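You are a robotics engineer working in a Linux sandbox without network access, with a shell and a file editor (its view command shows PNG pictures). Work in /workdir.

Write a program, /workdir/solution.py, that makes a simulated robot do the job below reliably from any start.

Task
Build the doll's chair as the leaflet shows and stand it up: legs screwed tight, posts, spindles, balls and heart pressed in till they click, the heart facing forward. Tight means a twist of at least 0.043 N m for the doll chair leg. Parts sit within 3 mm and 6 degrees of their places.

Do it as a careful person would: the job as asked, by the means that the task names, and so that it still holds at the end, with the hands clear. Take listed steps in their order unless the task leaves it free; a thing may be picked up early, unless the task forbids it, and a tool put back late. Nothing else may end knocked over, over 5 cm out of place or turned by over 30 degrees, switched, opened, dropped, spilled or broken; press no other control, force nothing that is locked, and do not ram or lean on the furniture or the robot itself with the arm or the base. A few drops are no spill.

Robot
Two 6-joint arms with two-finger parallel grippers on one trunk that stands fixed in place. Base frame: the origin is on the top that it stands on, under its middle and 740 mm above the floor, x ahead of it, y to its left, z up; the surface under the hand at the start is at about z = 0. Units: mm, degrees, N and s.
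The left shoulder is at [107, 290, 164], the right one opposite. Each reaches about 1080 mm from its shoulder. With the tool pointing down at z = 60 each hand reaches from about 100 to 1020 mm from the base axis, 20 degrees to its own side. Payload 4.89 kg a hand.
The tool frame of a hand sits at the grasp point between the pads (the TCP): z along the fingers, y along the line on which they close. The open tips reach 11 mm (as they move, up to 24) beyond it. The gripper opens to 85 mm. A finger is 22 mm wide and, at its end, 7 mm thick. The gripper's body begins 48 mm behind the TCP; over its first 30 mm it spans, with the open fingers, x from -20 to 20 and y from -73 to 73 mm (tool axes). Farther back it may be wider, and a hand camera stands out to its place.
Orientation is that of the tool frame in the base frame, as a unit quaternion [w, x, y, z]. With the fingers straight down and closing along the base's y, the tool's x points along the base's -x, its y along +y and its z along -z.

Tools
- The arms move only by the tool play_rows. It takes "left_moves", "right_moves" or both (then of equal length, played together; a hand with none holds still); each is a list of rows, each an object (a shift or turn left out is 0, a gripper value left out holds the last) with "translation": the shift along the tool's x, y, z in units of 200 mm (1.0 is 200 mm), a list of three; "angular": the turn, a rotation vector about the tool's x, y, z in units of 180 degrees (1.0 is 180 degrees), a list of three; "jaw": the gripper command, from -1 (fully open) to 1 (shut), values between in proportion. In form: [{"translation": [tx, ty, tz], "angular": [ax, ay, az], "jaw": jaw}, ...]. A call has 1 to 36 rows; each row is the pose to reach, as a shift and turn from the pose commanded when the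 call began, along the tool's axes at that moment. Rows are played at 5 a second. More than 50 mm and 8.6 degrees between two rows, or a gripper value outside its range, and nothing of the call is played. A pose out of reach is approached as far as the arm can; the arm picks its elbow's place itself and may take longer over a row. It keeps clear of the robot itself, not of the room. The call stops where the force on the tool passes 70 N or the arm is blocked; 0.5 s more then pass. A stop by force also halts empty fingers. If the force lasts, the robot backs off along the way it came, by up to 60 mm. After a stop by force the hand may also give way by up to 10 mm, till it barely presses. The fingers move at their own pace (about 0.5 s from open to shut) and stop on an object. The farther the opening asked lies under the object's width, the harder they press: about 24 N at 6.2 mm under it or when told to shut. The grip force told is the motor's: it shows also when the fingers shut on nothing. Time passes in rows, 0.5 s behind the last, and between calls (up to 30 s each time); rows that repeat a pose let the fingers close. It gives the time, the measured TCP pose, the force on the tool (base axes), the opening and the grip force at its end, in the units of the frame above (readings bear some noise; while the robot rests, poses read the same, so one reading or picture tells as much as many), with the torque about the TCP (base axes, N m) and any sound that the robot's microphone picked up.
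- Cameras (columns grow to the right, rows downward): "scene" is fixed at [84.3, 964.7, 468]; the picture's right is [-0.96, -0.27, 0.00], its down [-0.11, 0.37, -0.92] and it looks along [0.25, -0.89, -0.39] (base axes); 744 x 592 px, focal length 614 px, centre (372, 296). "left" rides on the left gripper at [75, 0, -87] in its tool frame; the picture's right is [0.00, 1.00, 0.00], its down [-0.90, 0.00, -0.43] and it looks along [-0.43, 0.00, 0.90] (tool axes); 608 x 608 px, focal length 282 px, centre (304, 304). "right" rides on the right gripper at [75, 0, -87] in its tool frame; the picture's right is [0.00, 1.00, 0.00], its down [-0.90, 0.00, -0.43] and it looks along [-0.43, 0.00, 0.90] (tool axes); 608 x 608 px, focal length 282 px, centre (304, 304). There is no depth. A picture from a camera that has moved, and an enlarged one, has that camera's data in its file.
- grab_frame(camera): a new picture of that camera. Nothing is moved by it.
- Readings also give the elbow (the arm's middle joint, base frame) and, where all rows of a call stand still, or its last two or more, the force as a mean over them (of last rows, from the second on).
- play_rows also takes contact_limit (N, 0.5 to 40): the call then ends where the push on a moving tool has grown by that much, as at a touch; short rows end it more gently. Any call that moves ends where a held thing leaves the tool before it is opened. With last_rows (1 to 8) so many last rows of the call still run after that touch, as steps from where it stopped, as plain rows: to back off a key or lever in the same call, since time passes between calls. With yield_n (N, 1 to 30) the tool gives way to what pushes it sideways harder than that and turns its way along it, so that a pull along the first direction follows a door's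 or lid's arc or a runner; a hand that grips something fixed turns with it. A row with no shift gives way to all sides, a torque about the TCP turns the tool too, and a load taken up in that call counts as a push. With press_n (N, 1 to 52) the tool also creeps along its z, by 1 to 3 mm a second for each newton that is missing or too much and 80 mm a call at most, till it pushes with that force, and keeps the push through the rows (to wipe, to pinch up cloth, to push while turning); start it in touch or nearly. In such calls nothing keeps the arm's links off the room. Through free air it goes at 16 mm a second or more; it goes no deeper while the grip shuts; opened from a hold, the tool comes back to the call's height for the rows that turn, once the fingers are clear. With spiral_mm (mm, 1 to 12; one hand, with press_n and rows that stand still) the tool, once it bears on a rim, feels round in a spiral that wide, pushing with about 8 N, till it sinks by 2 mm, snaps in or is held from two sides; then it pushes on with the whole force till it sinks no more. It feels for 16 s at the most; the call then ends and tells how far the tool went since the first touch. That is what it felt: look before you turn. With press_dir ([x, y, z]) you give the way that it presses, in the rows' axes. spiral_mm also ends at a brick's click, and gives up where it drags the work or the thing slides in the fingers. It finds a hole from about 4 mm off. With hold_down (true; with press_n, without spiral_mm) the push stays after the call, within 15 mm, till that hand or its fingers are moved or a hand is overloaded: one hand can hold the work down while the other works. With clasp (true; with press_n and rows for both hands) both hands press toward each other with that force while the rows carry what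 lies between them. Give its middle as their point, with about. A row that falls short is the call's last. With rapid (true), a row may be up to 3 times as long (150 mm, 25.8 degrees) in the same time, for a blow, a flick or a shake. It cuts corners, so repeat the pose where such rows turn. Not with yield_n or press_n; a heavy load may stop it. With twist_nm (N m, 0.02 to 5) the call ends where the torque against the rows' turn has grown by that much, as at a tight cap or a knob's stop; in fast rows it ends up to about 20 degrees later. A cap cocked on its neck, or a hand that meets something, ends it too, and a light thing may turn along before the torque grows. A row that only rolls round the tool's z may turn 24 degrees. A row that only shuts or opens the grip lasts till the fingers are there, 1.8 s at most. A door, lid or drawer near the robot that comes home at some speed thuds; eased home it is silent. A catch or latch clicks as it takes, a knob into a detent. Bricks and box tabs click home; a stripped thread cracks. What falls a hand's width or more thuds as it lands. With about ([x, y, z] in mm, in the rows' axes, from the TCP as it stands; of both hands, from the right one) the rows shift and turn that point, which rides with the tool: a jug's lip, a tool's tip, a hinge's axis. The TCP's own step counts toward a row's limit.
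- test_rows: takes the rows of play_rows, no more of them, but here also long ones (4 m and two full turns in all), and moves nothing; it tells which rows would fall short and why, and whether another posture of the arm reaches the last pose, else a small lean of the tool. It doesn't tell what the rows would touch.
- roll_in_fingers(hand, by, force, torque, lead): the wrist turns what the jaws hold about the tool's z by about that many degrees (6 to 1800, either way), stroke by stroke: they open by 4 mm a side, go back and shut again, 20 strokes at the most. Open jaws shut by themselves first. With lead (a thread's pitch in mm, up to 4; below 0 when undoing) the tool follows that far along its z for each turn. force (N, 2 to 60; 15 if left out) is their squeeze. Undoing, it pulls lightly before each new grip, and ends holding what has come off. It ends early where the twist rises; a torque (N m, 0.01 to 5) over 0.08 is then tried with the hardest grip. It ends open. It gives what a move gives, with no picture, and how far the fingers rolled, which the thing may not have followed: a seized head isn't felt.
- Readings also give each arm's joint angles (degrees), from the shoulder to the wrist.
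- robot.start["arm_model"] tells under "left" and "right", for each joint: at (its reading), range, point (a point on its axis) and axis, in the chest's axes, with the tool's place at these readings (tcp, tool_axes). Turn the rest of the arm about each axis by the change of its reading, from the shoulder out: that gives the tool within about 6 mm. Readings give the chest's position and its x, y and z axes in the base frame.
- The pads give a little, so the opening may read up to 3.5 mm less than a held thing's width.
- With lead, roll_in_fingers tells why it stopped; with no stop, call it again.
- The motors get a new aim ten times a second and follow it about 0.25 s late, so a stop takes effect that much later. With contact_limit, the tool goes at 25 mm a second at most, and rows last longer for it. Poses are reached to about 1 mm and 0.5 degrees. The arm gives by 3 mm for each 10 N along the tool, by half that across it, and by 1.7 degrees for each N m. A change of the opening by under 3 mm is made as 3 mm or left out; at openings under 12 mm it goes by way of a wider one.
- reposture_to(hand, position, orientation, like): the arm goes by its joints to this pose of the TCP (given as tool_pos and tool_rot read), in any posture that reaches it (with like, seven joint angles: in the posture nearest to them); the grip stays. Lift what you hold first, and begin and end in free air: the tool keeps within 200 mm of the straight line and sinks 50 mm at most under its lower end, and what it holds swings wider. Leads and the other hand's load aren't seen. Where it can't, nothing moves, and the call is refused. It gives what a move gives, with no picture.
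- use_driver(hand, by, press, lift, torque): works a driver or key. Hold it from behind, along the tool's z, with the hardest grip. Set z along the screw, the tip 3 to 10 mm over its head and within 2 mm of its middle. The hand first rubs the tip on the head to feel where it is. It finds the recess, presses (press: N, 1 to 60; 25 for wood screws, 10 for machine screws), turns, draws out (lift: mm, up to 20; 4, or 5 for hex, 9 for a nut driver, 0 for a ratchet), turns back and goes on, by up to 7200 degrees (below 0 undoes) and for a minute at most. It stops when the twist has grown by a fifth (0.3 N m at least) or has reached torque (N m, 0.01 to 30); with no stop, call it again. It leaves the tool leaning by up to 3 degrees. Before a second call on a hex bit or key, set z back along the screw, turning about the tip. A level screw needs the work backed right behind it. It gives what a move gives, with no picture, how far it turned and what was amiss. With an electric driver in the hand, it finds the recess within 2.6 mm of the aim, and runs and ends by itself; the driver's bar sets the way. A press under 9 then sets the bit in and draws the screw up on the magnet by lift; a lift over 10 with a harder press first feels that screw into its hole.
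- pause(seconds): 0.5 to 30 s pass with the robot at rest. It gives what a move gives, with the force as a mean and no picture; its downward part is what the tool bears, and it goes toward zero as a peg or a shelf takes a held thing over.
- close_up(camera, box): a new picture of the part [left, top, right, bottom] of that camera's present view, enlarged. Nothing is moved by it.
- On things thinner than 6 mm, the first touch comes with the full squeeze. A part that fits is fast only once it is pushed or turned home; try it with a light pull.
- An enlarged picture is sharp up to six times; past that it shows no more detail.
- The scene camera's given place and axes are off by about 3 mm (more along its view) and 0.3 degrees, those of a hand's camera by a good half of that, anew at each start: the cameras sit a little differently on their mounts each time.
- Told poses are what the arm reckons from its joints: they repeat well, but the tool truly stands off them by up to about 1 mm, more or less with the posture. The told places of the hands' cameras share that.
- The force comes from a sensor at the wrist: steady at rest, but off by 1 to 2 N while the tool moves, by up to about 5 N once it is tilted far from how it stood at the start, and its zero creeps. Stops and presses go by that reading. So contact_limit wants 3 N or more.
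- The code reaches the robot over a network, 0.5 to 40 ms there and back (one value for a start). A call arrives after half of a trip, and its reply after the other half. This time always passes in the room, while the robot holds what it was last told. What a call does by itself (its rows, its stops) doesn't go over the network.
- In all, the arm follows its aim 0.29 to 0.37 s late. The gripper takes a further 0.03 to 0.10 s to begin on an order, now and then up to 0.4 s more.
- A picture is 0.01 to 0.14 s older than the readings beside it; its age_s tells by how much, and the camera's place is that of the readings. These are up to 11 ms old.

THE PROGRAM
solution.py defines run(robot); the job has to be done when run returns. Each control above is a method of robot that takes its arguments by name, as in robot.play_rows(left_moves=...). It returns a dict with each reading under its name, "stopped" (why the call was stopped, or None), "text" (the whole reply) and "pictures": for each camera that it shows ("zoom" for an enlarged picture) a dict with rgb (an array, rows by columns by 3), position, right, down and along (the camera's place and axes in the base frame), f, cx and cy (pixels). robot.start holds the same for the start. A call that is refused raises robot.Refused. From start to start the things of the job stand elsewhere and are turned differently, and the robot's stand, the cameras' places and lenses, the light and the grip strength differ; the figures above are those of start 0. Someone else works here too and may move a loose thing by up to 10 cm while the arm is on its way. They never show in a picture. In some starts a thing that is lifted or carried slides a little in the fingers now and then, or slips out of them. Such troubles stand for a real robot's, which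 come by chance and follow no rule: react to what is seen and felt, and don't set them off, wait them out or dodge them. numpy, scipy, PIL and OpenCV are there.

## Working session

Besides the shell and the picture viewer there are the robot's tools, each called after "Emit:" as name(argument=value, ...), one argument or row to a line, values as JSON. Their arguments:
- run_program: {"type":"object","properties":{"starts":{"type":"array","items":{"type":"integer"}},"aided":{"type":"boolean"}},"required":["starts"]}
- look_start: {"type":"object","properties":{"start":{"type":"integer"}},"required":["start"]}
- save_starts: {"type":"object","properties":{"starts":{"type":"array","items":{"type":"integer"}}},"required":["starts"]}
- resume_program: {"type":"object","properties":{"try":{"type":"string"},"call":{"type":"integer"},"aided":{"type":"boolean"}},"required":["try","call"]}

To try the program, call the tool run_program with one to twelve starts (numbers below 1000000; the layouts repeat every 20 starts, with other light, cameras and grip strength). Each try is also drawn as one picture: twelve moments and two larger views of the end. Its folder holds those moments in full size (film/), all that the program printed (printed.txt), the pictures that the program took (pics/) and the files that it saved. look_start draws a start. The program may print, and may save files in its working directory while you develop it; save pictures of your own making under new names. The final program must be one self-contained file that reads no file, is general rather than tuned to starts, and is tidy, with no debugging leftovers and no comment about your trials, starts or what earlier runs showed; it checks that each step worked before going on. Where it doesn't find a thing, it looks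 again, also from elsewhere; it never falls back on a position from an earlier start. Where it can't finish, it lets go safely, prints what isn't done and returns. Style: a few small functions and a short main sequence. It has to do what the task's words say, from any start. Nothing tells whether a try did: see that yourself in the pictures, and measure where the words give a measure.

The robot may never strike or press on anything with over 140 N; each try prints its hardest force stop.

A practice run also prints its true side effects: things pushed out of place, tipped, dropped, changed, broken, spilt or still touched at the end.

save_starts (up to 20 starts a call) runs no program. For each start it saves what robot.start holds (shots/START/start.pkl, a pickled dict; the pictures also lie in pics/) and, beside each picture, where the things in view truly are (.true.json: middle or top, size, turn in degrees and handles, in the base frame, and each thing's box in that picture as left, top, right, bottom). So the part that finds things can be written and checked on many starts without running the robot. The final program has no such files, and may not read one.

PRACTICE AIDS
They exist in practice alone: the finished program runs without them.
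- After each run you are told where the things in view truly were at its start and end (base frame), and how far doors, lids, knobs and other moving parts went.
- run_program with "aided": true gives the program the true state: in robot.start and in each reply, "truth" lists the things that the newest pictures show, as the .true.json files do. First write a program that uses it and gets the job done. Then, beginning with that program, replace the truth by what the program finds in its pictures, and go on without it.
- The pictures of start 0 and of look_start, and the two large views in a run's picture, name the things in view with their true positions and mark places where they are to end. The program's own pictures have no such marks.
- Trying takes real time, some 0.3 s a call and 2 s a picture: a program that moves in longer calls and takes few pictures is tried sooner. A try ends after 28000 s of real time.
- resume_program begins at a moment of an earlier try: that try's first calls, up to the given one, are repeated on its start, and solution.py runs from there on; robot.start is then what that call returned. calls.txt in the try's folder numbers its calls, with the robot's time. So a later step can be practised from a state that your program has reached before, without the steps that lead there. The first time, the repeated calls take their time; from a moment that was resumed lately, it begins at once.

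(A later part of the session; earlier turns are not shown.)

```bash
cd /workdir && cat src/a_*.py src/b_*.py src/c_*.py
```

```text
"""Builds the doll's chair: legs, turning it over, posts, spindles, top rail, balls and heart.

Lengths are in mm and angles in degrees. A pose is a 4 x 4 matrix in the base frame.
"""
from contextlib import suppress
from copy import copy
from dataclasses import dataclass, field
from functools import cache
from itertools import accumulate, product

import cv2
import numpy as np
from numpy.linalg import inv, norm
from scipy.ndimage import maximum_filter
from scipy.optimize import least_squares
from scipy.spatial.distance import cdist
from scipy.spatial.transform import Rotation


class Trouble(Exception):
    """A step did not work."""


# ---------------------------------------------------------------- geometry

X, Y, Z = np.eye(3)
DOWN = np.diag([-1.0, 1.0, -1.0, 1.0])


def pose(place=(0, 0, 0), axes=np.eye(3)):
    result = np.eye(4)
    result[:3, :3], result[:3, 3] = axes, place
    return result


def turn(axis, degrees=1.0):
    return pose(axes=cv2.Rodrigues(np.radians(degrees) * np.asarray(axis, float))[0])


def flat(place, yaw=0.0):
    return pose(place) @ turn(Z, yaw)


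def origin(frame):
    return frame[..., :3, 3]


def apply(frame, points):
    return np.asarray(points, float) @ frame[:3, :3].T + origin(frame)


def rotvec(frame):
    return Rotation.from_matrix(frame[:3, :3]).as_rotvec(degrees=True)


def heading(vector):
    return np.degrees(np.arctan2(vector[1], vector[0]))


def wrap(angle, period=360):
    return (angle + period / 2) % period - period / 2


def unit(vectors):
    return vectors / np.maximum(norm(vectors, axis=-1, keepdims=True), 1e-9)


def at(point, height):
    return np.array([point[0], point[1], height], float)


def lattice(xs, ys, zs=(0.0,)):
    return np.stack(np.meshgrid(xs, ys, zs, indexing="ij"), -1).reshape(-1, 3).astype(float)


def span(reach, step):
    return step * np.arange(-int(reach / step), int(reach / step) + 1)


def capsule(start, end, radius):
    """Rows of x, y, z, radius: spheres that fill a capsule."""
    count = int(np.ceil(norm(np.subtract(end, start)) / (0.7 * radius))) + 1
    return np.linspace([*start, radius], [*end, radius], count)


def carried(frame, spheres):
    return np.c_[apply(frame, spheres[:, :3]), spheres[:, 3]]


def lowest(spheres):
    return np.min(spheres[:, 2] - spheres[:, 3])


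def gap(some, others):
    """The least distance between two sets of spheres; infinite if they are far apart."""
    low, high = (some[:, :3] - some[:, 3:]).min(0) - 40, (some[:, :3] + some[:, 3:]).max(0) + 40
    others = others[np.all((others[:, :3] + others[:, 3:] > low) & (others[:, :3] - others[:, 3:] < high), axis=1)]
    return (cdist(some[:, :3], others[:, :3]) - some[:, 3:] - others[:, 3]).min(initial=np.inf)


# ---------------------------------------------------------------- the arm's shape

UPPER_ARM, FOREARM, SIDEWAYS, WRIST, HAND = 425, 392, 134, 100, 242
FINGERTIP = 23
JOINTS = [  # offset from the joint before, axis, and the capsules of the link that it turns
    ((0, 0, 0), Z, [((0, 0, -95), (0, 0, 20), 64)]),
    ((0, 138, 0), Y, [((0, -80, 0), (0, 5, 0), 84)] + [((0, y, 0), (0, y, UPPER_ARM), 61) for y in (-20, 20)]),
    ((0, -131, UPPER_ARM), Y, [((0, y, 0), (0, y, FOREARM - 10), 60) for y in (-20, 20)]),
    ((0, 0, FOREARM), -Y, [((0, 60, 0), (0, 120, 0), 50)]),
    ((0, 127, 0), -X, [((-15, 0, 0), (105, 0, 0), 50)]),
    ((WRIST, 0, 0), Y, [((0, -20, 0), (0, 145, 0), 42)]),
]
LINKS = [np.vstack([capsule(*shape) for shape in shapes]) for _, _, shapes in JOINTS]
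TOOL = pose((0, HAND, 0), np.c_[-X, Z, Y])


@cache
def hand_spheres(opening):
    """The camera and the fingers, in the tool frame."""
    shapes = [capsule((30, 0, -108), (60, 0, -108), 18), [(82, 0, -99, 33)]]
    for side in (-1, 1):
        pad = side * (opening / 2 + 4)
        shapes.append(capsule((0, side * 50, -66), (0, pad + side * 14, -32), 21))
        shapes += [capsule((x, pad, -14), (x, pad, FINGERTIP - 5), 5) for x in (-7, 0, 7)]
    return np.vstack(shapes)


class Chain:
    """Kinematics of one arm; the left one is the mirror image of the right one."""

    TURNING = [0, 1, 3, 4, 5, 6]

    def __init__(self, model, chest):
        self.mirror = np.diag([1, np.sign(model["axis"][0][2]), 1, 1])
        self.base = pose(np.add(model["point"][0], chest)) @ self.mirror
        self.low, self.high = np.array(model["range"])[self.TURNING].T

    def frames(self, angles):
        frames = [self.base]
        for (offset, axis, _), angle in zip(JOINTS, angles):
            frames.append(frames[-1] @ pose(offset) @ turn(axis, angle))
        return frames[1:] + [frames[-1] @ TOOL @ self.mirror]

    def tool(self, angles):
        return self.frames(angles)[-1]

    def solve(self, tool):
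        """Joint angles for a tool pose, clear of limits and singular postures, or None."""
        local = inv(self.base) @ tool @ self.mirror
        wrist = apply(local, -HAND * Z)
        if norm(wrist[:2]) < SIDEWAYS + 15:
            return None
        ahead = np.sqrt(wrist[:2] @ wrist[:2] - SIDEWAYS**2)
        pan = wrap(heading(wrist) - heading((ahead, SIDEWAYS)))
        rest = Rotation.from_matrix((turn(Z, -pan) @ local @ DOWN)[:3, :3])
        pitch, lean, roll = rest.as_euler("YXZ", degrees=True)
        reach = np.array([ahead, 0, wrist[2]]) - apply(turn(Y, pitch), WRIST * X)
        cosine = (reach @ reach - UPPER_ARM**2 - FOREARM**2) / (2 * UPPER_ARM * FOREARM)
        if abs(cosine) > 0.975 or abs(lean) > 76:
            return None
        elbow = np.degrees(np.arccos(cosine))
        inner = heading((UPPER_ARM + FOREARM * cosine, FOREARM * np.sqrt(1 - cosine**2)))
        lift = heading(reach[[2, 0]]) - inner
        angles = np.array([pan, lift, elbow, lift + elbow - pitch, 90 - lean, -roll])
        return angles if np.all((angles > self.low + 5) & (angles < self.high - 5)) else None


# ---------------------------------------------------------------- the kit

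TINTS = {  # log(red / green), log(blue / green), and by how much another tint may be nearer
    "white": (0.19, -0.06, 0.2), "pink": (0.62, 0.22, 0.1), "wood": (0.4, -0.38, 0.1),
    "red": (1.6, 0.3, 0.1), "blue": (-0.4, 0.4, 0.1),
}


def lathe(*profile):
    """Points on a turned shape, from pairs of height and radius."""
    angles = np.radians(np.arange(0, 360, 10))
    return np.vstack([np.c_[r * np.cos(angles), r * np.sin(angles), np.full(36, h)] for h, r in profile])


def bead(height, radius):
    return lathe(*((height + radius * np.sin(a), radius * np.cos(a)) for a in np.radians(span(85, 10))))


def spheres(points, radius):
    return np.c_[points, np.full(len(points), radius)]


def toppled(height, tilt, axis=Y):
    return pose(height * Z) @ turn(axis, tilt)


@dataclass(eq=False)
class Kind:
    """A sort of thing. Its frame has z upward as it stands, and starts at its lowest point."""

    name: str
    tint: str
    outline: np.ndarray  # points whose hull shows as its outline
    probes: np.ndarray  # points that show its tint
    bulk: np.ndarray  # spheres that fill it
    slots: tuple = ()  # kinds that stand in it, with their places
    round: bool = False
    fallen: np.ndarray = field(default_factory=pose)  # how it lies once it has fallen over
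    profile: tuple = ()  # heights and radii that tell its ends apart then
    head: tuple = ()  # outlines by which to take it,
    foot: tuple = ()  # and to tell how it lies in the hand
    grip: float = 0  # height at which the pads take it,
    depth: float = 0  # and how far beyond the TCP
    girth: tuple = (0, 0)  # its size there, along x and y
    bore: float = 0  # radius of its hole
    peg: float = 0  # how far it sinks to be home,
    entry: float = 3  # and how far freely once it has found its hole
    aside: tuple = ()  # how far beside its hole to hold it so that the hole is in sight,
    spot: tuple = ()  # and to set it on firm ground

    @property
    def long(self):
        return self.grip > 50

    @property
    def length(self):
        return np.max(self.bulk[:, 2] + self.bulk[:, 3])

    @property
    def middle(self):
        return (self.outline.min(0) + self.outline.max(0)) / 2

    @property
    def sides(self):
        """The straight pieces of its profile, on both sides of its axis."""
        pieces, across = zip(self.profile, self.profile[1:]), Y if self.round else X
        return [piece @ np.array([Z, side]) for piece, side in product(pieces, (across, -across))]


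def rod(name, tint, radius, length, aside):
    stud, collar = radius / 2 + 0.7, ((10, radius + 1.5), (14, radius + 1.5))
    tip = lathe((130, 0.59 * radius), (length - 4, 0.59 * radius), (length, 0.59 * radius - 1.5))
    return Kind(
        name, tint, lathe((12, radius), (130, radius - 0.2)), lattice([0], [0], (50, 90, 125)),
        capsule(radius * Z, (length - radius) * Z, radius), round=True,
        fallen=toppled(radius + 1.5, 90.7), profile=((2, stud), (10, stud), *collar, (18, radius)),
        head=(lathe(*collar), lathe((130, radius - 0.3)), tip), foot=(lathe(*collar),),
        grip=118, girth=(2 * radius,) * 2, bore=stud + 0.7, peg=10, aside=(0, aside), spot=(0, 14))


def holder(name, length, width, slots=()):
    x, y = length / 2, width / 2
    return Kind(
        name, "wood", lattice((-x, x), (-y, y), (0, 20)), lattice((9 - x, 9, x - 9), (8 - y, y - 8), [20]),
        spheres(lattice(np.linspace(8 - x, x - 8, 12), np.linspace(8 - y, y - 8, 7), [11]), 10), slots)


LOBES = [apply(pose((x, 0, 30)) @ turn(X, 90), lathe((-4, 8), (4, 8))) for x in (-8, 8)]
RAIL_HOLES = lattice((-63, 63, 0), [0], [28])

LEG = Kind(
    "leg", "wood", lathe((10, 9), (25, 9.5), (48, 9.5), (110, 7)), lattice([0], [0], (50, 80, 105)),
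    capsule(9 * Z, 103 * Z, 9), round=True, fallen=toppled(10.5, 91.8),
    profile=((1, 3), (10, 3), (10, 9.3), (35, 9.5), (40, 7.7), (45, 9.5), (110, 7), (110, 0)),
    head=(lathe((110, 7)), lathe((75, 8.4), (110, 7))), foot=(lathe((10, 9.5), (25, 9.5)),),
    grip=94, girth=(16.5, 16.5), bore=5.5, peg=10, aside=(14, 0), spot=(14, 0))
POST = rod("post", "pink", 6, 142, aside=18)
SPINDLE = rod("spindle", "white", 4, 138, aside=37)
RAIL = Kind(
    "top rail", "pink", lattice((-76, 76), (-8, 8), (0, 28)), lattice((-48, -20, 20, 48), [0], [20]),
    spheres(lattice(span(68, 8.5), [0], (9, 20)), 9),
    head=(lattice((-76, 76), (-8, 8), [28]), lathe((28, 4.1)) - 63 * X), foot=(lathe((28, 4.1)) - 63 * X,),
    grip=14, depth=13, girth=(152, 16), peg=12, entry=8, aside=(58, 32), spot=(10, 0))
BALL = Kind(
    "ball", "white", bead(17, 9), lattice((-9, 0, 9), (-9, 0, 9), [17]), spheres([17 * Z], 9), round=True,
    fallen=toppled(3.8, 72), profile=((0, 0), (0, 3.5), (8, 3.5)), head=(bead(17, 9),), foot=(bead(17, 9),),
    grip=17, depth=17, girth=(18, 18), bore=4.1, peg=8, aside=(12, 0), spot=(12, 0))
HEART = Kind(
    "heart", "red", np.vstack(LOBES + [lathe((8, 6))]), lattice((-8, 0, 8), [0], [26]),
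    spheres(lattice(span(12, 6), [0], (24, 33)), 5), fallen=toppled(6, 93, X),
    profile=((0, 2.5), (8, 2.5), (13, 2.5), (24.3, 13.7), (30, 16), (35.7, 13.7), (38, 8)),
    head=(np.vstack(LOBES),), foot=(LOBES[0], lattice([-14.9], (-3.5, 3.5), [25.9])),
    grip=28, depth=12, girth=(32, 8), bore=3.1, peg=8, aside=(20, 0), spot=(20, 0))
HOLDERS = [
    holder("leg holder", 110, 110, [(LEG, place) for place in lattice((-30, 30), (-30, 30), [10])]),
    holder("spindle holder", 170, 90, [(POST, (-45, 25, 10)), (POST, (45, 25, 10)), (SPINDLE, (0, 25, 10))]
           + [(SPINDLE, (x, -25, 10)) for x in (-67.5, -22.5, 22.5, 67.5)]),
    holder("knob holder", 140, 44),
]

# The seat's frame is in its middle: x along the row of holes, y to the back, z up once it stands.
SEAT = Kind(
    "seat", "pink", lattice((-76, 76), (-68, 68), (-9, 9)), lattice((-32, 32), (-45, 35)),
    spheres(lattice(span(66, 13), span(58, 14)), 11), girth=(18, 18))
OVER = turn(X, 180)
UPTURNED, STANDING = pose(9 * Z) @ OVER, pose(109 * Z)
RAIL_PLACE = np.array([0, 55, 129])
PLAN = (  # each part with its frame on the finished chair, in the leaflet's order
    [(LEG, pose(place) @ OVER) for place in lattice((-55, 55), (30, -48), [1])]
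    + [(POST, pose((x, 55, -1))) for x in (63, -63)]
    + [(SPINDLE, pose((x, 55, -1))) for x in span(42, 21)]
    + [(RAIL, pose(RAIL_PLACE))]
    + [(kind, pose(RAIL_PLACE + hole - 8 * Z)) for kind, hole in zip((BALL, BALL, HEART), RAIL_HOLES)]
)


@dataclass(eq=False)
class Part:
    kind: Kind
    frame: np.ndarray
    fitted: list = field(default_factory=list)  # items of the plan that it bears

    @property
    def upright(self):
        return self.frame[2, 2] > 0.7

    @property
    def bulk(self):
        return np.vstack([self.kind.bulk] + [carried(socket, kind.bulk) for kind, socket in self.fitted])
```

```bash
cd /workdir && cat src/d_*.py src/e_*.py
```

```text
# ---------------------------------------------------------------- seeing

TABLE = ((60, 660), (-420, 760))  # the x and y within which things are looked for
GROUNDS = (0, 20, 118)  # the tops of the table, the holders and the standing seat


class Picture:
    def __init__(self, shot, correction):
        self.told = pose(shot["position"], np.c_[shot["right"], shot["down"], shot["along"]])
        self.camera = self.told @ correction
        self.focal, self.centre = shot["f"], np.array([shot["cx"], shot["cy"]]) - 0.5
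        self.rgb = np.ascontiguousarray(shot["rgb"], np.uint8)
        self.light = np.log(self.rgb.astype(np.float32) + 8)
        smooth = cv2.GaussianBlur(self.light, (0, 0), 1)
        self.chroma, self.level = smooth[..., [0, 2]] - smooth[..., [1]], smooth.mean(-1)
        unlike = {name: norm(self.chroma - tint[:2], axis=-1) for name, tint in TINTS.items()}
        nearest, lit = np.min(list(unlike.values()), 0), smooth.max(-1) > 3.6
        self.tints = {name: lit & (unlike[name] < nearest + tint[2]) for name, tint in TINTS.items()}
        self.tints["uneven"] = cv2.morphologyEx(self.level, cv2.MORPH_GRADIENT, np.ones((17, 17))) > 0.1
        self.edge_maps = {}

    def project(self, points):
        local = apply(inv(self.camera), points)
        return self.centre + self.focal * local[..., :2] / np.maximum(local[..., 2:], 1)

    def rays(self, pixels):
        return np.c_[(pixels - self.centre) / self.focal, np.ones(len(pixels))] @ self.camera[:3, :3].T

    def on_level(self, pixels, height):
        rays, eye = self.rays(pixels), origin(self.camera)
        return eye + rays * (height - eye[2]) / rays[:, 2:]

    def shows(self, points):
        pixels = self.project(points)
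        return np.all((pixels > 3) & (pixels < np.array(self.rgb.shape[1::-1]) - 4), axis=-1)

    def sample(self, image, points):
        pixels = np.rint(self.project(points)).clip(0, np.array(image.shape[1::-1]) - 1).astype(int)
        return image[pixels[..., 1], pixels[..., 0]]

    def tinted(self, tint, points):
        return self.sample(self.tints[tint], points)

    def stands_out(self, points, radius):
        """The share of a ring round each point that differs from it in colour."""
        ring = self.sample(self.chroma, points + lathe((0, radius))[::4, None])
        return self.shows(points) * (norm(ring - self.sample(self.chroma, points), axis=-1) > 0.17).mean(0)

    def ridge(self, kind, points, along):
        """Whether points seem to lie on a rod that runs some way: in its tint, and lighter than or unlike the ground."""
        side = unit(np.cross(along, points - origin(self.camera))) * kind.girth[0] / 2
        flanks = points + np.multiply.outer([[1.1, 1.6], [-1.1, -1.6]], side)
        ground = self.sample(self.chroma, flanks[:, 1])
        unlike = norm(self.sample(self.chroma, points) - ground, axis=-1) > 0.17
        lighter = self.sample(self.level, points) - self.sample(self.level, flanks).min(1) > 0.17
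        apart = lighter.all(0) | (unlike.all(0) & (norm(ground[0] - ground[1], axis=-1) < 0.17))
        return self.shows(points) & self.tinted(kind.tint, points) & apart

    def without(self, bulk):
        """This picture with no tints where some spheres are."""
        result, free = copy(self), np.ones(self.level.shape, np.uint8)
        for sphere in bulk[self.shows(bulk[:, :3])]:
            radius = (sphere[3] + 4) * self.focal / apply(inv(self.camera), sphere[:3])[2]
            cv2.circle(free, self.project(sphere[:3]).astype(int).tolist(), int(radius), 0, -1)
        result.tints = {name: mask & (free > 0) for name, mask in self.tints.items()}
        return result

    def edges(self, blur):
        """Edges as complex numbers of twice their angle, near 1 in size whatever their contrast."""
        level = round(np.log2(np.clip(blur, 1, 16)))
        if level not in self.edge_maps:
            smooth = cv2.GaussianBlur(self.light, (0, 0), 2**level)
            down, right = np.gradient(smooth * 2**level, axis=(0, 1))
            power = cv2.dilate((right**2 + down**2).sum(-1), np.ones((2 * 2**level + 1,) * 2))
            self.edge_maps[level] = np.pad((((right + 1j * down) ** 2).sum(-1) / (power + 0.02**2))[1:-1, 1:-1], 1)
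        return self.edge_maps[level]

    def rim(self, cloud, count):
        """Points spread along a shape's outline, and the edges to expect at them."""
        pixels = self.project(cloud)
        loop = cv2.convexHull(pixels.astype(np.float32), returnPoints=False).ravel()
        loop = np.r_[loop, loop[0]]
        sides = np.diff(pixels[loop], axis=0) @ [1, 1j]
        run = np.r_[0, np.cumsum(abs(sides))]
        side, share = np.divmod(np.interp((np.arange(count) + 0.5) * run[-1] / count, run, range(len(run))), 1)
        side = side.astype(int)
        points = cloud[loop[side]] + (cloud[loop[side + 1]] - cloud[loop[side]]) * share[:, None]
        return points, -np.exp(2j * np.angle(sides[side]))

    def match(self, outline, frames, slack, count=48):
        """How well the outline shows, up to 1, at each of some neighbouring frames."""
        middle = frames[len(frames) // 2]
        points, expected = self.rim(apply(middle, outline), count)
        edges = self.edges(slack * self.focal / norm(points.mean(0) - origin(self.camera)))
        return (self.sample(edges, spread(frames, apply(inv(middle), points))) / expected).real.mean(-1)


def spread(frames, points):
    return points @ frames[:, :3, :3].transpose(0, 2, 1) + origin(frames)[:, None]


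def slides(frame, steps, pivot):
    """A frame slid over the table, by rows of two shifts and a turn about one of its points."""
    level = flat(apply(frame, pivot), heading(frame[:, 1]) - 90)
    motions = np.tile(np.eye(4), (len(steps), 1, 1))
    motions[:, :2, 3] = steps[:, :2]
    motions[:, :3, :3] = Rotation.from_rotvec(steps * Z, degrees=True).as_matrix()
    return level @ motions @ inv(level) @ frame


def refine(picture, outlines, frame, reach):
    """The frame at which the outlines show best, and how well. reach: two shifts and a turn."""
    ranges = [np.linspace(-r, r, 13) if r else [0] for r in reach]
    pivot, fits = np.mean([shape.mean(0) for shape in outlines], 0), []

    def trial(middle, scale):
        frames, slack = slides(middle, scale * lattice(*ranges), pivot), scale * max(reach[:2]) / 10
        return frames, np.mean([picture.match(shape, frames, slack, 72) for shape in outlines], 0)

    starts, rough = trial(frame, 1)
    peaks = np.flatnonzero(rough == maximum_filter(rough.reshape(list(map(len, ranges))), 3).ravel())
    for peak in {len(starts) // 2, *peaks[np.argsort(-rough[peaks])[:4]]}:
        best = starts[peak]
        for scale in (1 / 4, 1 / 16, 1 / 48)[:2 + (max(reach[:2]) > 9)]:
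            frames, scores = trial(best, scale)
            best = frames[scores.argmax()]
        fits.append((rough[peak] / 2 + scores.max(), best, scores.max()))
    return max(fits, key=lambda fit: fit[0])[1:]


def rate(pictures, kind, frames, slack):
    """How well several pictures agree that a thing is at each of some neighbouring frames."""
    probes = spread(frames, kind.probes)
    shown = np.array([picture.shows(probes).all(-1) for picture in pictures])
    weights = shown * np.array([picture.tinted(kind.tint, probes).mean(-1) for picture in pictures])
    likely = weights.sum(0) > 0.55 * shown.sum(0)
    total = np.zeros(len(frames))
    for picture, weight in zip(pictures, weights[:, likely]):
        if weight.any():
            total[likely] += weight * picture.match(kind.outline, frames[likely], slack)
    return total / (shown.sum(0) + 0.5)


def credit(pictures, kind, frame):
    """How well a thing shows near a frame, where each picture may place it a little differently."""
    near = slides(frame, lattice(span(5, 0.7), span(5, 0.7)), 0 * Z)
    seeing = [picture for picture in pictures if picture.shows(apply(frame, kind.probes)).all()]
    slack = np.ptp(kind.outline, axis=0).max() / 80
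    return sum(rate([picture], kind, near, slack).max() for picture in seeing) / (len(seeing) + 0.5)


def agreement(pictures, tint, points):
    """The share of the pictures of some points that show them in a tint."""
    shown = np.array([picture.shows(points) for picture in pictures])
    return (shown & [picture.tinted(tint, points) for picture in pictures]).sum(0) / np.maximum(shown.sum(0), 1)


def scan(pictures, kind, attitude, count, area=TABLE):
    """The likeliest frames for a thing that lies in the given attitude, best first."""
    size = np.ptp(apply(attitude, kind.outline)[:, :2], axis=0).max()
    step, tile = (4, 120) if np.ptp(kind.outline[:, 1]) > 40 else (2, 60)
    middle, tint = kind.probes.mean(0), "white" if attitude is STANDING else kind.tint  # the painted heart
    cells = lattice(*(np.arange(*limits, step) for limits in area), [apply(attitude, middle)[2]])
    cells = cells[agreement(pictures, tint, cells) > 0.3]
    if kind.tint == "white":
        cells = cells[agreement(pictures, "uneven", cells) > 0.6]
    tiles = (cells[:, :2] // tile) @ [1000, 1]
    yaws = [0] if kind.round and attitude[2, 2] > 0.9 else np.arange(0, 180, 150 * step / size)
    found = []
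    for number in np.unique(tiles):
        here = cells[tiles == number]
        seeing = [picture for picture in pictures if picture.shows(here).any()]
        alone = np.max([picture.stands_out(here, 0.7 * size + 10) for picture in seeing], 0).clip(tint == "white")
        for yaw in yaws:
            frames = np.tile(turn(Z, yaw) @ attitude, (len(here), 1, 1))
            frames[:, :3, 3] += here - apply(frames[0], middle)
            ratings = alone * rate(seeing, kind, frames, 0.75 * step)
            found += [(ratings[i], alone[i], frames[i]) for i in np.argsort(-ratings)[:20] if ratings[i] > 0.1]
    best = []
    for _, alone, frame in sorted(found, key=lambda item: -item[0]):
        if len(best) < 7 * count and all(norm(apply(frame - other, middle)) > max(size / 3, 18) for _, other in best):
            best.append((alone * credit(pictures, kind, frame), frame))
    return [frame for _, frame in sorted(best, key=lambda item: -item[0])[:count]]


def strokes(picture, kind):
    """The pixels at both ends of whatever looks like a rod of some kind."""
    size = picture.rgb.shape[0] // 2
    points = picture.on_level(2 * lattice(range(size), range(size))[:, 1::-1], 30)
    mask = np.any([picture.ridge(kind, points, apply(turn(Z, way), X)) for way in range(0, 180, 45)], 0)
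    lines = cv2.HoughLinesP(np.uint8(mask.reshape(size, size)), 1, 0.01, 22, minLineLength=25, maxLineGap=10)
    return [] if lines is None else 2 * lines.reshape(-1, 2, 2)


def stray_rods(pictures, earlier, kind, least):
    """Frames for rods that lie or lean anyhow, if so many pictures show them and no earlier one does; best first."""
    def votes(views, ends):
        return sum(view.ridge(kind, np.linspace(*ends, 20), ends[1] - ends[0]).mean(0) ** 2 for view in views)

    grounds, rises, _ = lattice(GROUNDS, span(kind.length, 2)).T
    heights = np.c_[grounds + rises.clip(0), grounds - rises.clip(None, 0)] + kind.fallen[2, 3]
    found, frames = [], []
    for picture in pictures:
        for pixels in strokes(picture, kind):
            ends = picture.on_level(pixels, heights[..., None]).swapaxes(0, 1)
            share = norm(ends[1] - ends[0], axis=1) / kind.length
            merits = (votes(pictures, ends) + 0.3 * (rises == 0)) * np.sqrt(share) * (share < 1.06)
            found.append((merits.max(), ends[:, merits.argmax()]))
    for merit, ends in sorted(found, key=lambda item: -item[0]):
        middle, along = ends.mean(0), unit(ends[1] - ends[0]) * (1 if ends[1, 2] > ends[0, 2] else -1)
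        if merit > least and votes(earlier, ends) < 0.5 and all(norm(origin(old) - middle) > 60 for old in frames):
            frames.append(flat(middle, heading(along)) @ turn(Y, np.degrees(np.arccos(along[2]))))
    return [frame @ pose(-kind.length / 2 * Z) for frame in frames]


def triangulate(first, second, corners):
    """Where some corners of a picture are in space, by a neighbouring picture; NaN where that is unsure."""
    greys = [cv2.cvtColor(picture.rgb, cv2.COLOR_RGB2GRAY) for picture in (first, second)]
    guess = second.project(first.on_level(corners, 60)).astype(np.float32)
    options = dict(winSize=(13, 13), maxLevel=3, flags=cv2.OPTFLOW_USE_INITIAL_FLOW)
    there = cv2.calcOpticalFlowPyrLK(*greys, corners, guess, **options)[0]
    eye, rays, others = origin(first.camera), first.rays(corners), second.rays(there)
    normals = np.cross(others, np.cross(rays, others))
    points = eye + rays * (normals @ (origin(second.camera) - eye) / (np.sum(normals * rays, 1) + 1e-12))[:, None]
    sound = second.shows(points) & (norm(second.project(points) - there, axis=1) < 2)
    return np.where(sound[:, None], points, np.nan)


def raised_points(first, second, third):
    """Points above the table on which three neighbouring pictures agree."""
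    corners = cv2.goodFeaturesToTrack(cv2.cvtColor(first.rgb, cv2.COLOR_RGB2GRAY), 1000, 0.003, 6)[:, 0]
    points, again = triangulate(first, second, corners), triangulate(first, third, corners)
    points = points[(norm(points - again, axis=1) < 8) & (points[:, 2] > 12) & (points[:, 2] < 300)]
    return points[(cdist(points, points) < 30).sum(1) > 1]


# ---------------------------------------------------------------- moving

PARKED = np.array([65, -42, 92, 50, 90, 0.0])
ELBOW_ROOM = 28  # what the robot keeps between its own parts
MAST = np.vstack([capsule((0, 0, 30), (0, 0, 70), 55), capsule((-8, 0, 105), (-160, 0, 830), 24)])
NOTHING = np.empty((0, 4))


def glide(start, end, step=45, swing=8):
    """Poses along a straight way."""
    twist, shift = rotvec(inv(start) @ end), origin(end) - origin(start)
    count = int(np.ceil(max(1, norm(shift) / step, norm(twist) / swing)))
    return [pose(shift * share) @ start @ turn(twist, share) for share in np.arange(1, count + 1) / count]


class Arm:
    def __init__(self, shop, name):
        self.shop, self.name = shop, name
        self.chain = Chain(shop.state["arm_model"][name], shop.state["chest position"])
        self.aim = self.tool
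        self.correction = np.eye(4)  # of the camera's told place
        self.lens = Picture(shop.robot.grab_frame(camera=name)["pictures"][name], self.correction)
        self.lens.camera = inv(self.tool) @ self.lens.camera
        self.load = self.hold = self.source = None  # the part in hand, its frame in the tool's, where it was taken
        self.tried = []  # poses at which it has reached for parts

    def read(self, key):
        return np.array(self.shop.state[f"{self.name}_{key}"], float)

    @property
    def tool(self):
        return pose(self.read("tool_pos"), Rotation.from_quat(np.roll(self.read("tool_rot"), -1)).as_matrix())

    @property
    def here(self):
        return pose(origin(self.tool), self.aim[:3, :3])

    @property
    def angles(self):
        return self.read("joint angles")[Chain.TURNING]

    @property
    def opening(self):
        return float(self.read("grip_width"))

    # -- pictures

    def zoom(self, box):
        return Picture(self.shop.robot.close_up(camera=self.name, box=box)["pictures"]["zoom"], self.correction)

    def look(self, points, margin):
        """An enlarged picture of some points and so many mm round them."""
        local, size = apply(inv(self.tool), points), self.lens.rgb.shape[0]
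        pixels = self.lens.project(local[:, None] + lattice((-margin, margin), (-margin, margin))).reshape(-1, 2)
        half = int(np.clip(np.ptp(pixels, axis=0).max() / 2 + 4, 50, size // 2))
        column, row = ((pixels.min(0) + pixels.max(0)) / 2).clip(half, size - half).astype(int).tolist()
        return self.zoom([column - half, row - half, column + half, row + half])

    # -- plain moves

    def rows(self, poses, start):
        steps = [inv(start) @ target for target in poses]
        return [{"translation": (origin(s) / 200).tolist(), "angular": (rotvec(s) / 180).tolist()} for s in steps]

    def play(self, poses, opening=None, **options):
        """Go through the poses; true if a limit among the options ended that early."""
        start = self.here
        for first in range(0, len(poses), 36):
            rows = self.rows(poses[first:first + 36], start)
            if opening is not None:
                rows[0]["jaw"] = 1 - 2 * opening / 85
            reply = self.shop.call("play_rows", **{f"{self.name}_moves": rows}, **options)
            start = self.aim = poses[first:first + 36][-1]
            stopped = reply["stopped"] or ("out of reach" in reply["text"] and "out of reach")
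            if stopped:
                rolled = self.aim @ turn(Z, heading((inv(self.aim) @ self.tool)[:, 0]))
                if norm(rotvec(inv(self.aim) @ self.tool)) > 1:
                    self.aim = rolled if norm(rotvec(inv(rolled) @ self.tool)) < 1.5 else self.tool
                break
        self.check_load()
        if stopped and not {"contact_limit", "twist_nm"} & set(options):
            raise Trouble(f"the {self.name} arm was stopped: {stopped}")
        return bool(stopped)

    def move(self, target, step=45, rest=1, **options):
        return self.play(glide(self.here, target, step) + [target] * rest, **options)

    def shift(self, by, **options):
        return self.move(pose(by) @ self.here, **options)

    def settle(self, target):
        """Go to a pose as exactly as the arm can."""
        for _ in range(3):
            self.move(target, rest=2)
            if np.abs(origin(target - self.tool)).max() < 0.7:
                break

    def touch(self, depth):
        """Go down gently; true if something was met."""
        return self.shift(-depth * Z, step=2, rest=0, contact_limit=3)

    def press(self, force):
        self.play([self.here] * 4, press_n=force, press_dir=(-self.aim[2, :3]).tolist())

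    def roll(self, degrees, step=22, **options):
        shares = np.linspace(0, 1, int(abs(degrees) / step) + 2)[1:]
        return self.play([self.here @ turn(Z, degrees * share) for share in [*shares, 1]], **options)

    # -- holding

    def grasp(self, part, width):
        self.play([self.here], opening=0)
        if abs(self.opening - width) > 4.5:
            self.play([self.here], opening=width + 16)
            raise Trouble(f"the fingers missed the {part.kind.name}")
        self.load, self.hold, self.source = part, inv(self.tool) @ part.frame, part.frame

    def check_load(self):
        if self.load:
            part, self.load.frame = self.load, self.tool @ self.hold
            if self.opening < min(part.kind.girth) / 2:
                self.load = None
                raise Trouble(f"the {part.kind.name} slipped out of the fingers")

    def release(self, by=10):
        self.load = None
        self.play([self.here], opening=min(self.opening + by, 85))

    def let_go(self, by=10):
        if self.load:
            self.release(by)
        self.move(self.here @ pose(-55 * Z), step=20, rest=0)

    # -- moves that keep clear of things

    @property
    def burden(self):
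        return carried(self.hold, self.load.bulk) if self.load else NOTHING

    def links(self, angles, opening, load=NOTHING):
        shapes = LINKS + [np.vstack([hand_spheres(round(opening)), load])]
        return [carried(frame, shape) for frame, shape in zip(self.chain.frames(angles), shapes)]

    def bulk(self, angles):
        """The space that the other arm must leave to this one."""
        return np.vstack(self.links(angles, 50)) + [0, 0, 0, ELBOW_ROOM]

    def room(self, angles, obstacles, opening, load=NOTHING, margin=0):
        """The least clearance of the arm in a posture."""
        if angles is None:
            return -np.inf
        links = self.links(angles, opening, load)
        outer = np.vstack(links[2:])
        own = min(gap(np.vstack(links[3:]), np.vstack(links[:2])), gap(links[6], links[2])) - ELBOW_ROOM
        return min(own, gap(links[1], obstacles), min(gap(outer, obstacles), lowest(outer)) - margin)

    def sweep(self, start, end):
        """Postures between two others, a row apart."""
        tools = [self.chain.tool(angles) for angles in np.linspace(start, end, 9)]
        pace = max(max(norm(origin(b - a)) / 44, norm(rotvec(inv(a) @ b)) / 7.7) for a, b in zip(tools, tools[1:]))
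        return list(np.linspace(start, end, int(8 * pace) + 2))

    def route(self, goal, opening):
        """Postures that lead to another: straight up as far as needed, across, and straight down."""
        obstacles, load = self.shop.obstacles(self), self.burden

        def room(angles, margin=0):
            return self.room(angles, obstacles, opening, load, margin)

        def ladder(angles):
            least, tool, rungs = min(room(angles) - 3, 0), self.chain.tool(angles), [angles]
            while len(rungs) < 10 and room(above := self.chain.solve(pose(40 * len(rungs) * Z) @ tool)) > least:
                rungs.append(above)
            return [rungs[:count] for count in range(1, len(rungs) + 1) if room(rungs[count - 1], 18) > 0]

        ends = sorted(product(ladder(self.angles), ladder(goal)), key=lambda pair: len(pair[0]) + len(pair[1]))
        detours = [[]] + [[np.r_[pan, -25, 85, 60, 90, goal[5]]] for pan in (goal[0], self.angles[0], 20)]
        detours.append([np.r_[pan, PARKED[1:5], goal[5]] for pan in (self.angles[0], goal[0])])
        for detour, (up, down) in product(detours, ends):
            corners = [up[-1], *detour, down[-1]]
            across = [angles for pair in zip(corners, corners[1:]) for angles in self.sweep(*pair)]
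            if all(room(angles, 18) > 0 for angles in across):
                return (up + across + down[::-1])[1:]
        raise Trouble(f"the {self.name} arm has no free way")

    def travel(self, target, opening=None):
        goal = self.chain.solve(target)
        if goal is None:
            raise Trouble(f"the {self.name} arm cannot reach {origin(target).round()}")
        postures = self.route(goal, opening or self.opening)
        self.play([self.chain.tool(angles) for angles in postures] + [target] * 4, opening)

    @property
    def parked(self):
        return np.abs(self.angles - PARKED)[:5].max() < 3

    def fold(self, pan):
        self.travel(self.chain.tool(np.r_[pan, PARKED[1:5], np.clip(self.angles[5] + 40, -150, 150)]))

    def park(self):
        if not self.parked:
            self.fold(PARKED[0])

    def unfold(self):
        """Bring an arm that reaches backward over its shoulder into the forward posture."""
        frames = self.chain.frames(self.angles)
        if apply(inv(frames[0]), origin(frames[5]))[0] < 70:
            for angles in np.linspace(self.angles, np.r_[self.angles[0], PARKED[1:5], self.angles[5]], 4)[1:]:
                tool = self.chain.tool(angles)
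                turned = np.roll(Rotation.from_matrix(tool[:3, :3]).as_quat(), 1)
                self.shop.call("reposture_to", hand=self.name, position=origin(tool).tolist(),
                               orientation=turned.tolist(), like=np.insert(angles, 2, 0).tolist())
            self.aim = tool


class Shop:
    """The robot and what it knows of the table."""

    def __init__(self, robot):
        self.robot, self.state = robot, robot.start
        self.arms = self.left, self.right = Arm(self, "left"), Arm(self, "right")
        self.seat = Part(SEAT, UPTURNED)
        self.parts = []
        self.begun = None  # a part that is in its hole but not yet home
        self.clutter = NOTHING
        self.earlier = []  # pictures of the table from before any trouble
        self.clicks = 0

    def call(self, control, **arguments):
        self.state = getattr(self.robot, control)(**arguments)
        self.clicks += any(sound in self.state["text"].partition("heard")[2] for sound in ("snap", "click"))
        return self.state

    @property
    def to_do(self):
        return PLAN[len(self.seat.fitted):]

    @property
    def next(self):
        return self.to_do[0][0] if self.to_do else None

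    def lacks(self, kind):
        needed = [SEAT] + [item[0] for item in self.to_do]
        return needed.count(kind) > sum(part.kind is kind for part in self.parts)

    def other(self, arm):
        return self.right if arm is self.left else self.left

    def use(self, arm):
        """Get the other arm out of this one's way."""
        self.other(arm).park()
        return arm

    @property
    def known(self):
        return np.vstack([MAST] + [carried(part.frame, part.bulk) for part in self.parts])

    def things(self, *but):
        return np.vstack([MAST, self.clutter] + [carried(p.frame, p.bulk) for p in self.parts if p not in but])

    def obstacles(self, arm, *but, planned=False):
        """What an arm must keep clear of; when planning ahead, the other one counts as parked."""
        other = self.other(arm)
        return np.vstack([self.things(arm.load, *but), other.bulk(PARKED if planned else other.angles)])
```

```bash
cd /workdir && cat src/f_*.py
```

```text
# ---------------------------------------------------------------- finding the parts

LOOKOUTS = (  # rounds of places for the hands to look from
    {"right": [(280, -160), (430, -40)], "left": [(280, 190), (440, 205)]},
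    {"right": [(240, -210), (330, 160)], "left": [(240, 220), (340, -100)]},
    {"right": [(400, -330), (560, -200)], "left": [(300, 620), (520, 450)]},
)
HALVES = ([0, 0, 338, 338], [270, 0, 608, 338])  # the parts of a hand's picture that the fingers leave free
TILTS = np.array([pose()] + [turn(apply(turn(Z, way), X), tilt) for way in range(0, 360, 15) for tilt in (9, 15)])


def view_from_above(shop, point, distance):
    """Bring a hand's camera over a point, with the least turning."""
    views = []
    for arm in shop.arms:
        obstacles = shop.obstacles(arm, planned=True)
        for offset, yaw in product((50, 75 + distance / 3), range(0, 360, 30)):
            tool = flat(point, yaw) @ DOWN @ pose((-offset, 0, -distance))
            angles = arm.chain.solve(tool)
            if arm.room(angles, obstacles, arm.opening, arm.burden, margin=20) > 0:
                views.append((offset + np.abs(angles - arm.angles).sum() + 500 * bool(arm.load), arm, tool))
    if not views:
        raise Trouble(f"no hand can look at {point.round()}")
    _, arm, tool = min(views, key=lambda view: view[0])
    shop.use(arm).travel(tool)
    return arm


def sight(arm, part, outlines, reach, least=0.18):
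    """Set a part's exact frame, from an enlarged picture in which it shows at least so well."""
    picture = arm.look(apply(part.frame, np.vstack(outlines)), max(reach[:2]))
    frame, score = refine(picture, outlines, part.frame, reach)
    probes = apply(frame, part.kind.probes)
    plausible = np.any(picture.tinted(part.kind.tint, probes) | ~picture.shows(probes))
    if score < least * (1 if plausible else 2):
        raise Trouble(f"the {part.kind.name} is not where it was")
    part.frame = frame
    return picture


def sight_waiting(arm, part, least=0.18):
    """Sight a part that is to be taken; the edges of a lying rod are too much like those of its shadow."""
    kind = part.kind
    if part.upright or not kind.long:
        return sight(arm, part, kind.head, (10, 10, 0 if kind.round else 10), least)
    picture = arm.look(apply(part.frame, kind.outline), 45)
    steps, axis = lattice([0], span(16, 0.5), span(8, 0.5)), kind.bulk[:, :3]
    shares = picture.ridge(kind, spread(slides(part.frame, steps, kind.middle), axis), part.frame[:3, 2]).mean(1)
    if shares.max() < least:
        raise Trouble(f"the {kind.name} is not where it was")
    part.frame = slides(part.frame, steps[shares > 0.9 * shares.max()].mean(0, keepdims=True), kind.middle)[0]
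    return picture


def tell_ends(picture, part):
    """Tell which way a fallen part's stud points; a ball that shows none stands on it."""
    kind, fits = part.kind, []
    if kind.long:
        starts = part.frame, part.frame @ pose(kind.middle) @ OVER @ pose(-kind.middle)
        steps = lattice(span(40, 0.25), span(2, 0.25))
    else:
        lying = pose(origin(part.frame) - at(apply(kind.fallen, kind.middle), 0)) @ kind.fallen
        starts = slides(lying if part.upright else part.frame, lattice([0], [0], range(0, 360, 4)), kind.middle)
        steps = lattice(*[span(0.5 if kind is BALL else 10, 0.5)] * 2)
    for start in starts:
        frames = slides(start, steps, kind.middle)
        scores = np.mean([picture.match(side, frames, 0.5, 12) for side in kind.sides], 0)
        fits.append((scores.max(), frames[scores.argmax()]))
    score, frame = max(fits, key=lambda fit: fit[0])
    if score > 0.4 or not part.upright:
        part.frame = frame
    return fits


def confirm(shop, part):
    """Take a closer look at a loose part."""
    arm = view_from_above(shop, at(apply(part.frame, part.kind.middle), 0), 330)
    if part.kind is BALL or not part.upright:
        tell_ends(sight_waiting(arm, part, 0.1), part)
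    sight_waiting(arm, part, 0.42 if part.kind is BALL else 0.33)


def find_holder(shop, pictures, kind):
    """A holder and the parts that stand or lean in it."""
    fits = []
    for frame, yaw in product(scan(pictures, kind, pose(), 6), (0, 180)):
        near = slides(frame @ turn(Z, yaw), lattice(span(16, 2), span(16, 2), span(4, 2)), 0 * Z)
        parts = sum(rate(pictures, inside, near @ pose(place), 3) for inside, place in kind.slots)
        merits = (parts + 1) * rate(pictures, kind, near, 3)
        fits.append((merits.max(), near[merits.argmax()]))
    for _, frame in sorted(fits, key=lambda fit: fit[0])[-1:]:
        shop.parts.append(Part(kind, frame))
        found = []
        for inside, place in kind.slots:
            stances = frame @ pose(place + inside.peg * Z) @ TILTS @ pose(-inside.peg * Z)
            credits = [credit(pictures, inside, stance) - 0.1 * (stance[2, 2] < 0.999) for stance in stances]
            found.append((max(credits), Part(inside, stances[np.argmax(credits)])))
        for earned, part in sorted(found, key=lambda item: -item[0]):
            if earned > 0.14 and shop.lacks(part.kind):
                shop.parts.append(part)


def find_seat(shop, pictures):
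    """The seat; its outline is much the same every way round, its holes and parts are not."""
    fitted, fits = len(shop.seat.fitted), []
    for attitude in [UPTURNED] * (fitted <= 4) + [STANDING] * (fitted >= 4):
        for frame, yaw in product(scan(pictures, SEAT, attitude, 1), (0, 90, 180, 270)):
            picture = min(pictures, key=lambda p: norm(p.project(origin(frame)) - p.rgb.shape[0] / 2))
            fits.append(refine(picture, landmarks(shop, attitude is STANDING), frame @ turn(Z, yaw), (15, 15, 6)))
    frame, score = max(fits, key=lambda fit: fit[1], default=(None, 0))
    if score > 0.18:
        shop.seat.frame = frame
        shop.parts.append(shop.seat)


def fallen_rods(shop, pictures, kind):
    """Frames for rods outside their holes, each worked out from three closer looks."""
    known = np.vstack([MAST] + [carried(part.frame, part.bulk) for part in shop.parts if part.kind.grip]
                      + [carried(shop.seat.frame @ socket, kind.bulk) for its, socket in shop.seat.fitted if its is kind])
    for frame in stray_rods([picture.without(known) for picture in pictures], shop.earlier, kind, 0.6)[:4]:
        middle, views = apply(frame, kind.middle), []
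        for offset in lathe((0, 80))[::12]:
            with suppress(Trouble):
                views.append(view_from_above(shop, at(middle, 0) + offset, 330).look([middle], 130).without(known))
        yield from stray_rods(views, shop.earlier, kind, 1.4)[:1]


def likely_places(shop, pictures, kind, anywhere):
    """Frames at which a part may stand on the table, and then those where it may have fallen."""
    if not kind.long:
        yield from scan(pictures, kind, pose(), 7)
    if anywhere and kind.long:
        yield from fallen_rods(shop, pictures, kind)
    elif anywhere:
        for ground in [part for part in shop.parts if not part.kind.grip]:
            corners = apply(ground.frame, ground.kind.outline)
            area = np.c_[corners.min(0), corners.max(0)]
            yield from scan(pictures, kind, pose(area[2, 1] * Z) @ kind.fallen, 2, area[:2])
        yield from scan(pictures, kind, kind.fallen, 5)


def find_loose(shop, pictures, kind, anywhere):
    """The parts of a kind that stand or lie about."""
    parts = (Part(kind, frame) for frame in likely_places(shop, pictures, kind, anywhere))
    while shop.lacks(kind) and (part := next(parts, None)):
        with suppress(Trouble):
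            if gap(spheres(apply(part.frame, [kind.middle]), 1), shop.known) > 0:
                confirm(shop, part)
                shop.parts.append(part)


def apart(some, others):
    """Those spheres that are well away from the others."""
    return some[(cdist(some[:, :3], others[:, :3]) - others[:, 3]).min(1) > 25]


def sound_out(shop, arm, pictures):
    """Spheres on whatever stands up from the table in a hand's latest pictures, by two more from close by."""
    start = arm.here
    for x in (-28, 28):
        arm.move(pose((x, -np.sign(origin(arm.chain.base)[1]) * 35, 0)) @ start, rest=2)
        pictures = pictures + [arm.zoom(box) for box in HALVES]
    robot = [np.vstack([each.bulk(each.angles), [*origin(each.chain.base), 220]]) for each in shop.arms]
    return apart(spheres(np.vstack([raised_points(*pictures[half::2]) for half in (0, 1)]), 5), np.vstack(robot))


def look_round(shop, lookouts, pictures, clutter):
    """Add to the pictures of the table and to the clutter seen on it."""
    for arm in (shop.right, shop.left):
        for place in lookouts[arm.name]:
            with suppress(Trouble):
                shop.use(arm).travel(pose(at(place, 430)) @ DOWN)
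                pictures += [arm.zoom(box) for box in HALVES]
                if place == lookouts[arm.name][-1]:
                    clutter.append(sound_out(shop, arm, pictures[-2:]))
    if not pictures:
        raise Trouble("no hand can look at the table")


def take_stock(shop, pictures, kinds, anywhere):
    """Find the seat, the holders and some kinds of parts: where they stand, or anywhere they may have fallen."""
    shop.parts = [part for part in (shop.left.load, shop.right.load, shop.begun) if part]
    find_seat(shop, pictures)
    for kind in HOLDERS:
        find_holder(shop, pictures, kind)
    for kind in kinds if shop.seat in shop.parts else []:
        find_loose(shop, pictures, kind, anywhere)


def survey(shop, anywhere=False):
    """Find afresh what is needed for the legs, or else for the back, looking from more and more places."""
    kinds = [LEG] if shop.next is LEG else list(dict.fromkeys(kind for kind, _ in shop.to_do))
    pictures, clutter = [], [NOTHING]
    if not anywhere:
        shop.earlier = pictures
    for lookouts in LOOKOUTS:
        look_round(shop, lookouts, pictures, clutter)
        shop.clutter = np.vstack(clutter)
        take_stock(shop, pictures, kinds, anywhere)
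        shop.clutter = apart(shop.clutter, shop.known)
        if not any(map(shop.lacks, [SEAT, *kinds])):
            return
    for kind in (SEAT, *kinds[:1]):
        if all(part.kind is not kind for part in shop.parts):
            raise Trouble(f"no {kind.name} is to be seen")


def hole(kind, socket):
    return apply(socket, lathe((kind.peg, kind.bore)))


def landmarks(shop, standing):
    """Outlines that show from above on the chair as far as it is built, in the seat's frame."""
    kinds = (LEG,) if not standing else (RAIL, BALL, HEART) if len(shop.to_do) < 4 else (POST, SPINDLE)
    return ([SEAT.outline] * 2 + [hole(kind, socket) for kind, socket in shop.to_do if kind in kinds]
            + [apply(socket, shape) for kind, socket in shop.seat.fitted if kind in kinds for shape in kind.head[-2:]])


def sight_chair(shop, arm):
    return sight(arm, shop.seat, landmarks(shop, shop.seat.upright), (15, 15, 8))


def view_sockets(shop, arm, roll, height):
    """A picture of the upturned seat, and the pixels of its four sockets in it."""
    angles = arm.chain.solve(pose(origin(shop.seat.frame) + height * Z) @ DOWN)
    if angles is None:
        raise Trouble(f"the {arm.name} hand does not reach the seat")
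    shop.use(arm).travel(arm.chain.tool(np.r_[angles[:5], roll]) @ pose(-50 * X), opening=30)
    picture = sight_chair(shop, arm)
    rings = [hole(*item) for item in PLAN[:4]]
    fits = [refine(picture, [ring], shop.seat.frame, (4, 4, 0)) for ring in rings]
    if min(score for _, score in fits) < 0.4:
        raise Trouble("the seat is not where it was")
    return picture, picture.project([apply(fit[0], ring.mean(0)) for fit, ring in zip(fits, rings)])


def calibrate(shop, arm):
    """Find how a hand's camera sits on its mount: the sockets must come out at the same places from all sides."""
    stations = sorted(zip((-135, -45, 45, 135), (260, 130, 260, 130)), reverse=bool(arm.angles[5] > 0))
    views = [view_sockets(shop, arm, *station) for station in stations]

    def misfit(step):
        for picture, _ in views:
            picture.camera = picture.told @ pose(step[:3]) @ turn(step[3:])
        places = np.array([picture.on_level(pixels, SEAT.girth[0]) for picture, pixels in views])
        return np.r_[(places - places.mean(0)).ravel(), 0.15 * step / (2, 2, 4, 0.2, 0.2, 0.2)]

    best = least_squares(misfit, np.zeros(6))
    if np.abs(best.fun).max() > 1:
        raise Trouble("the seat moved while it was looked at")
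    arm.correction = pose(best.x[:3]) @ turn(best.x[3:])
```

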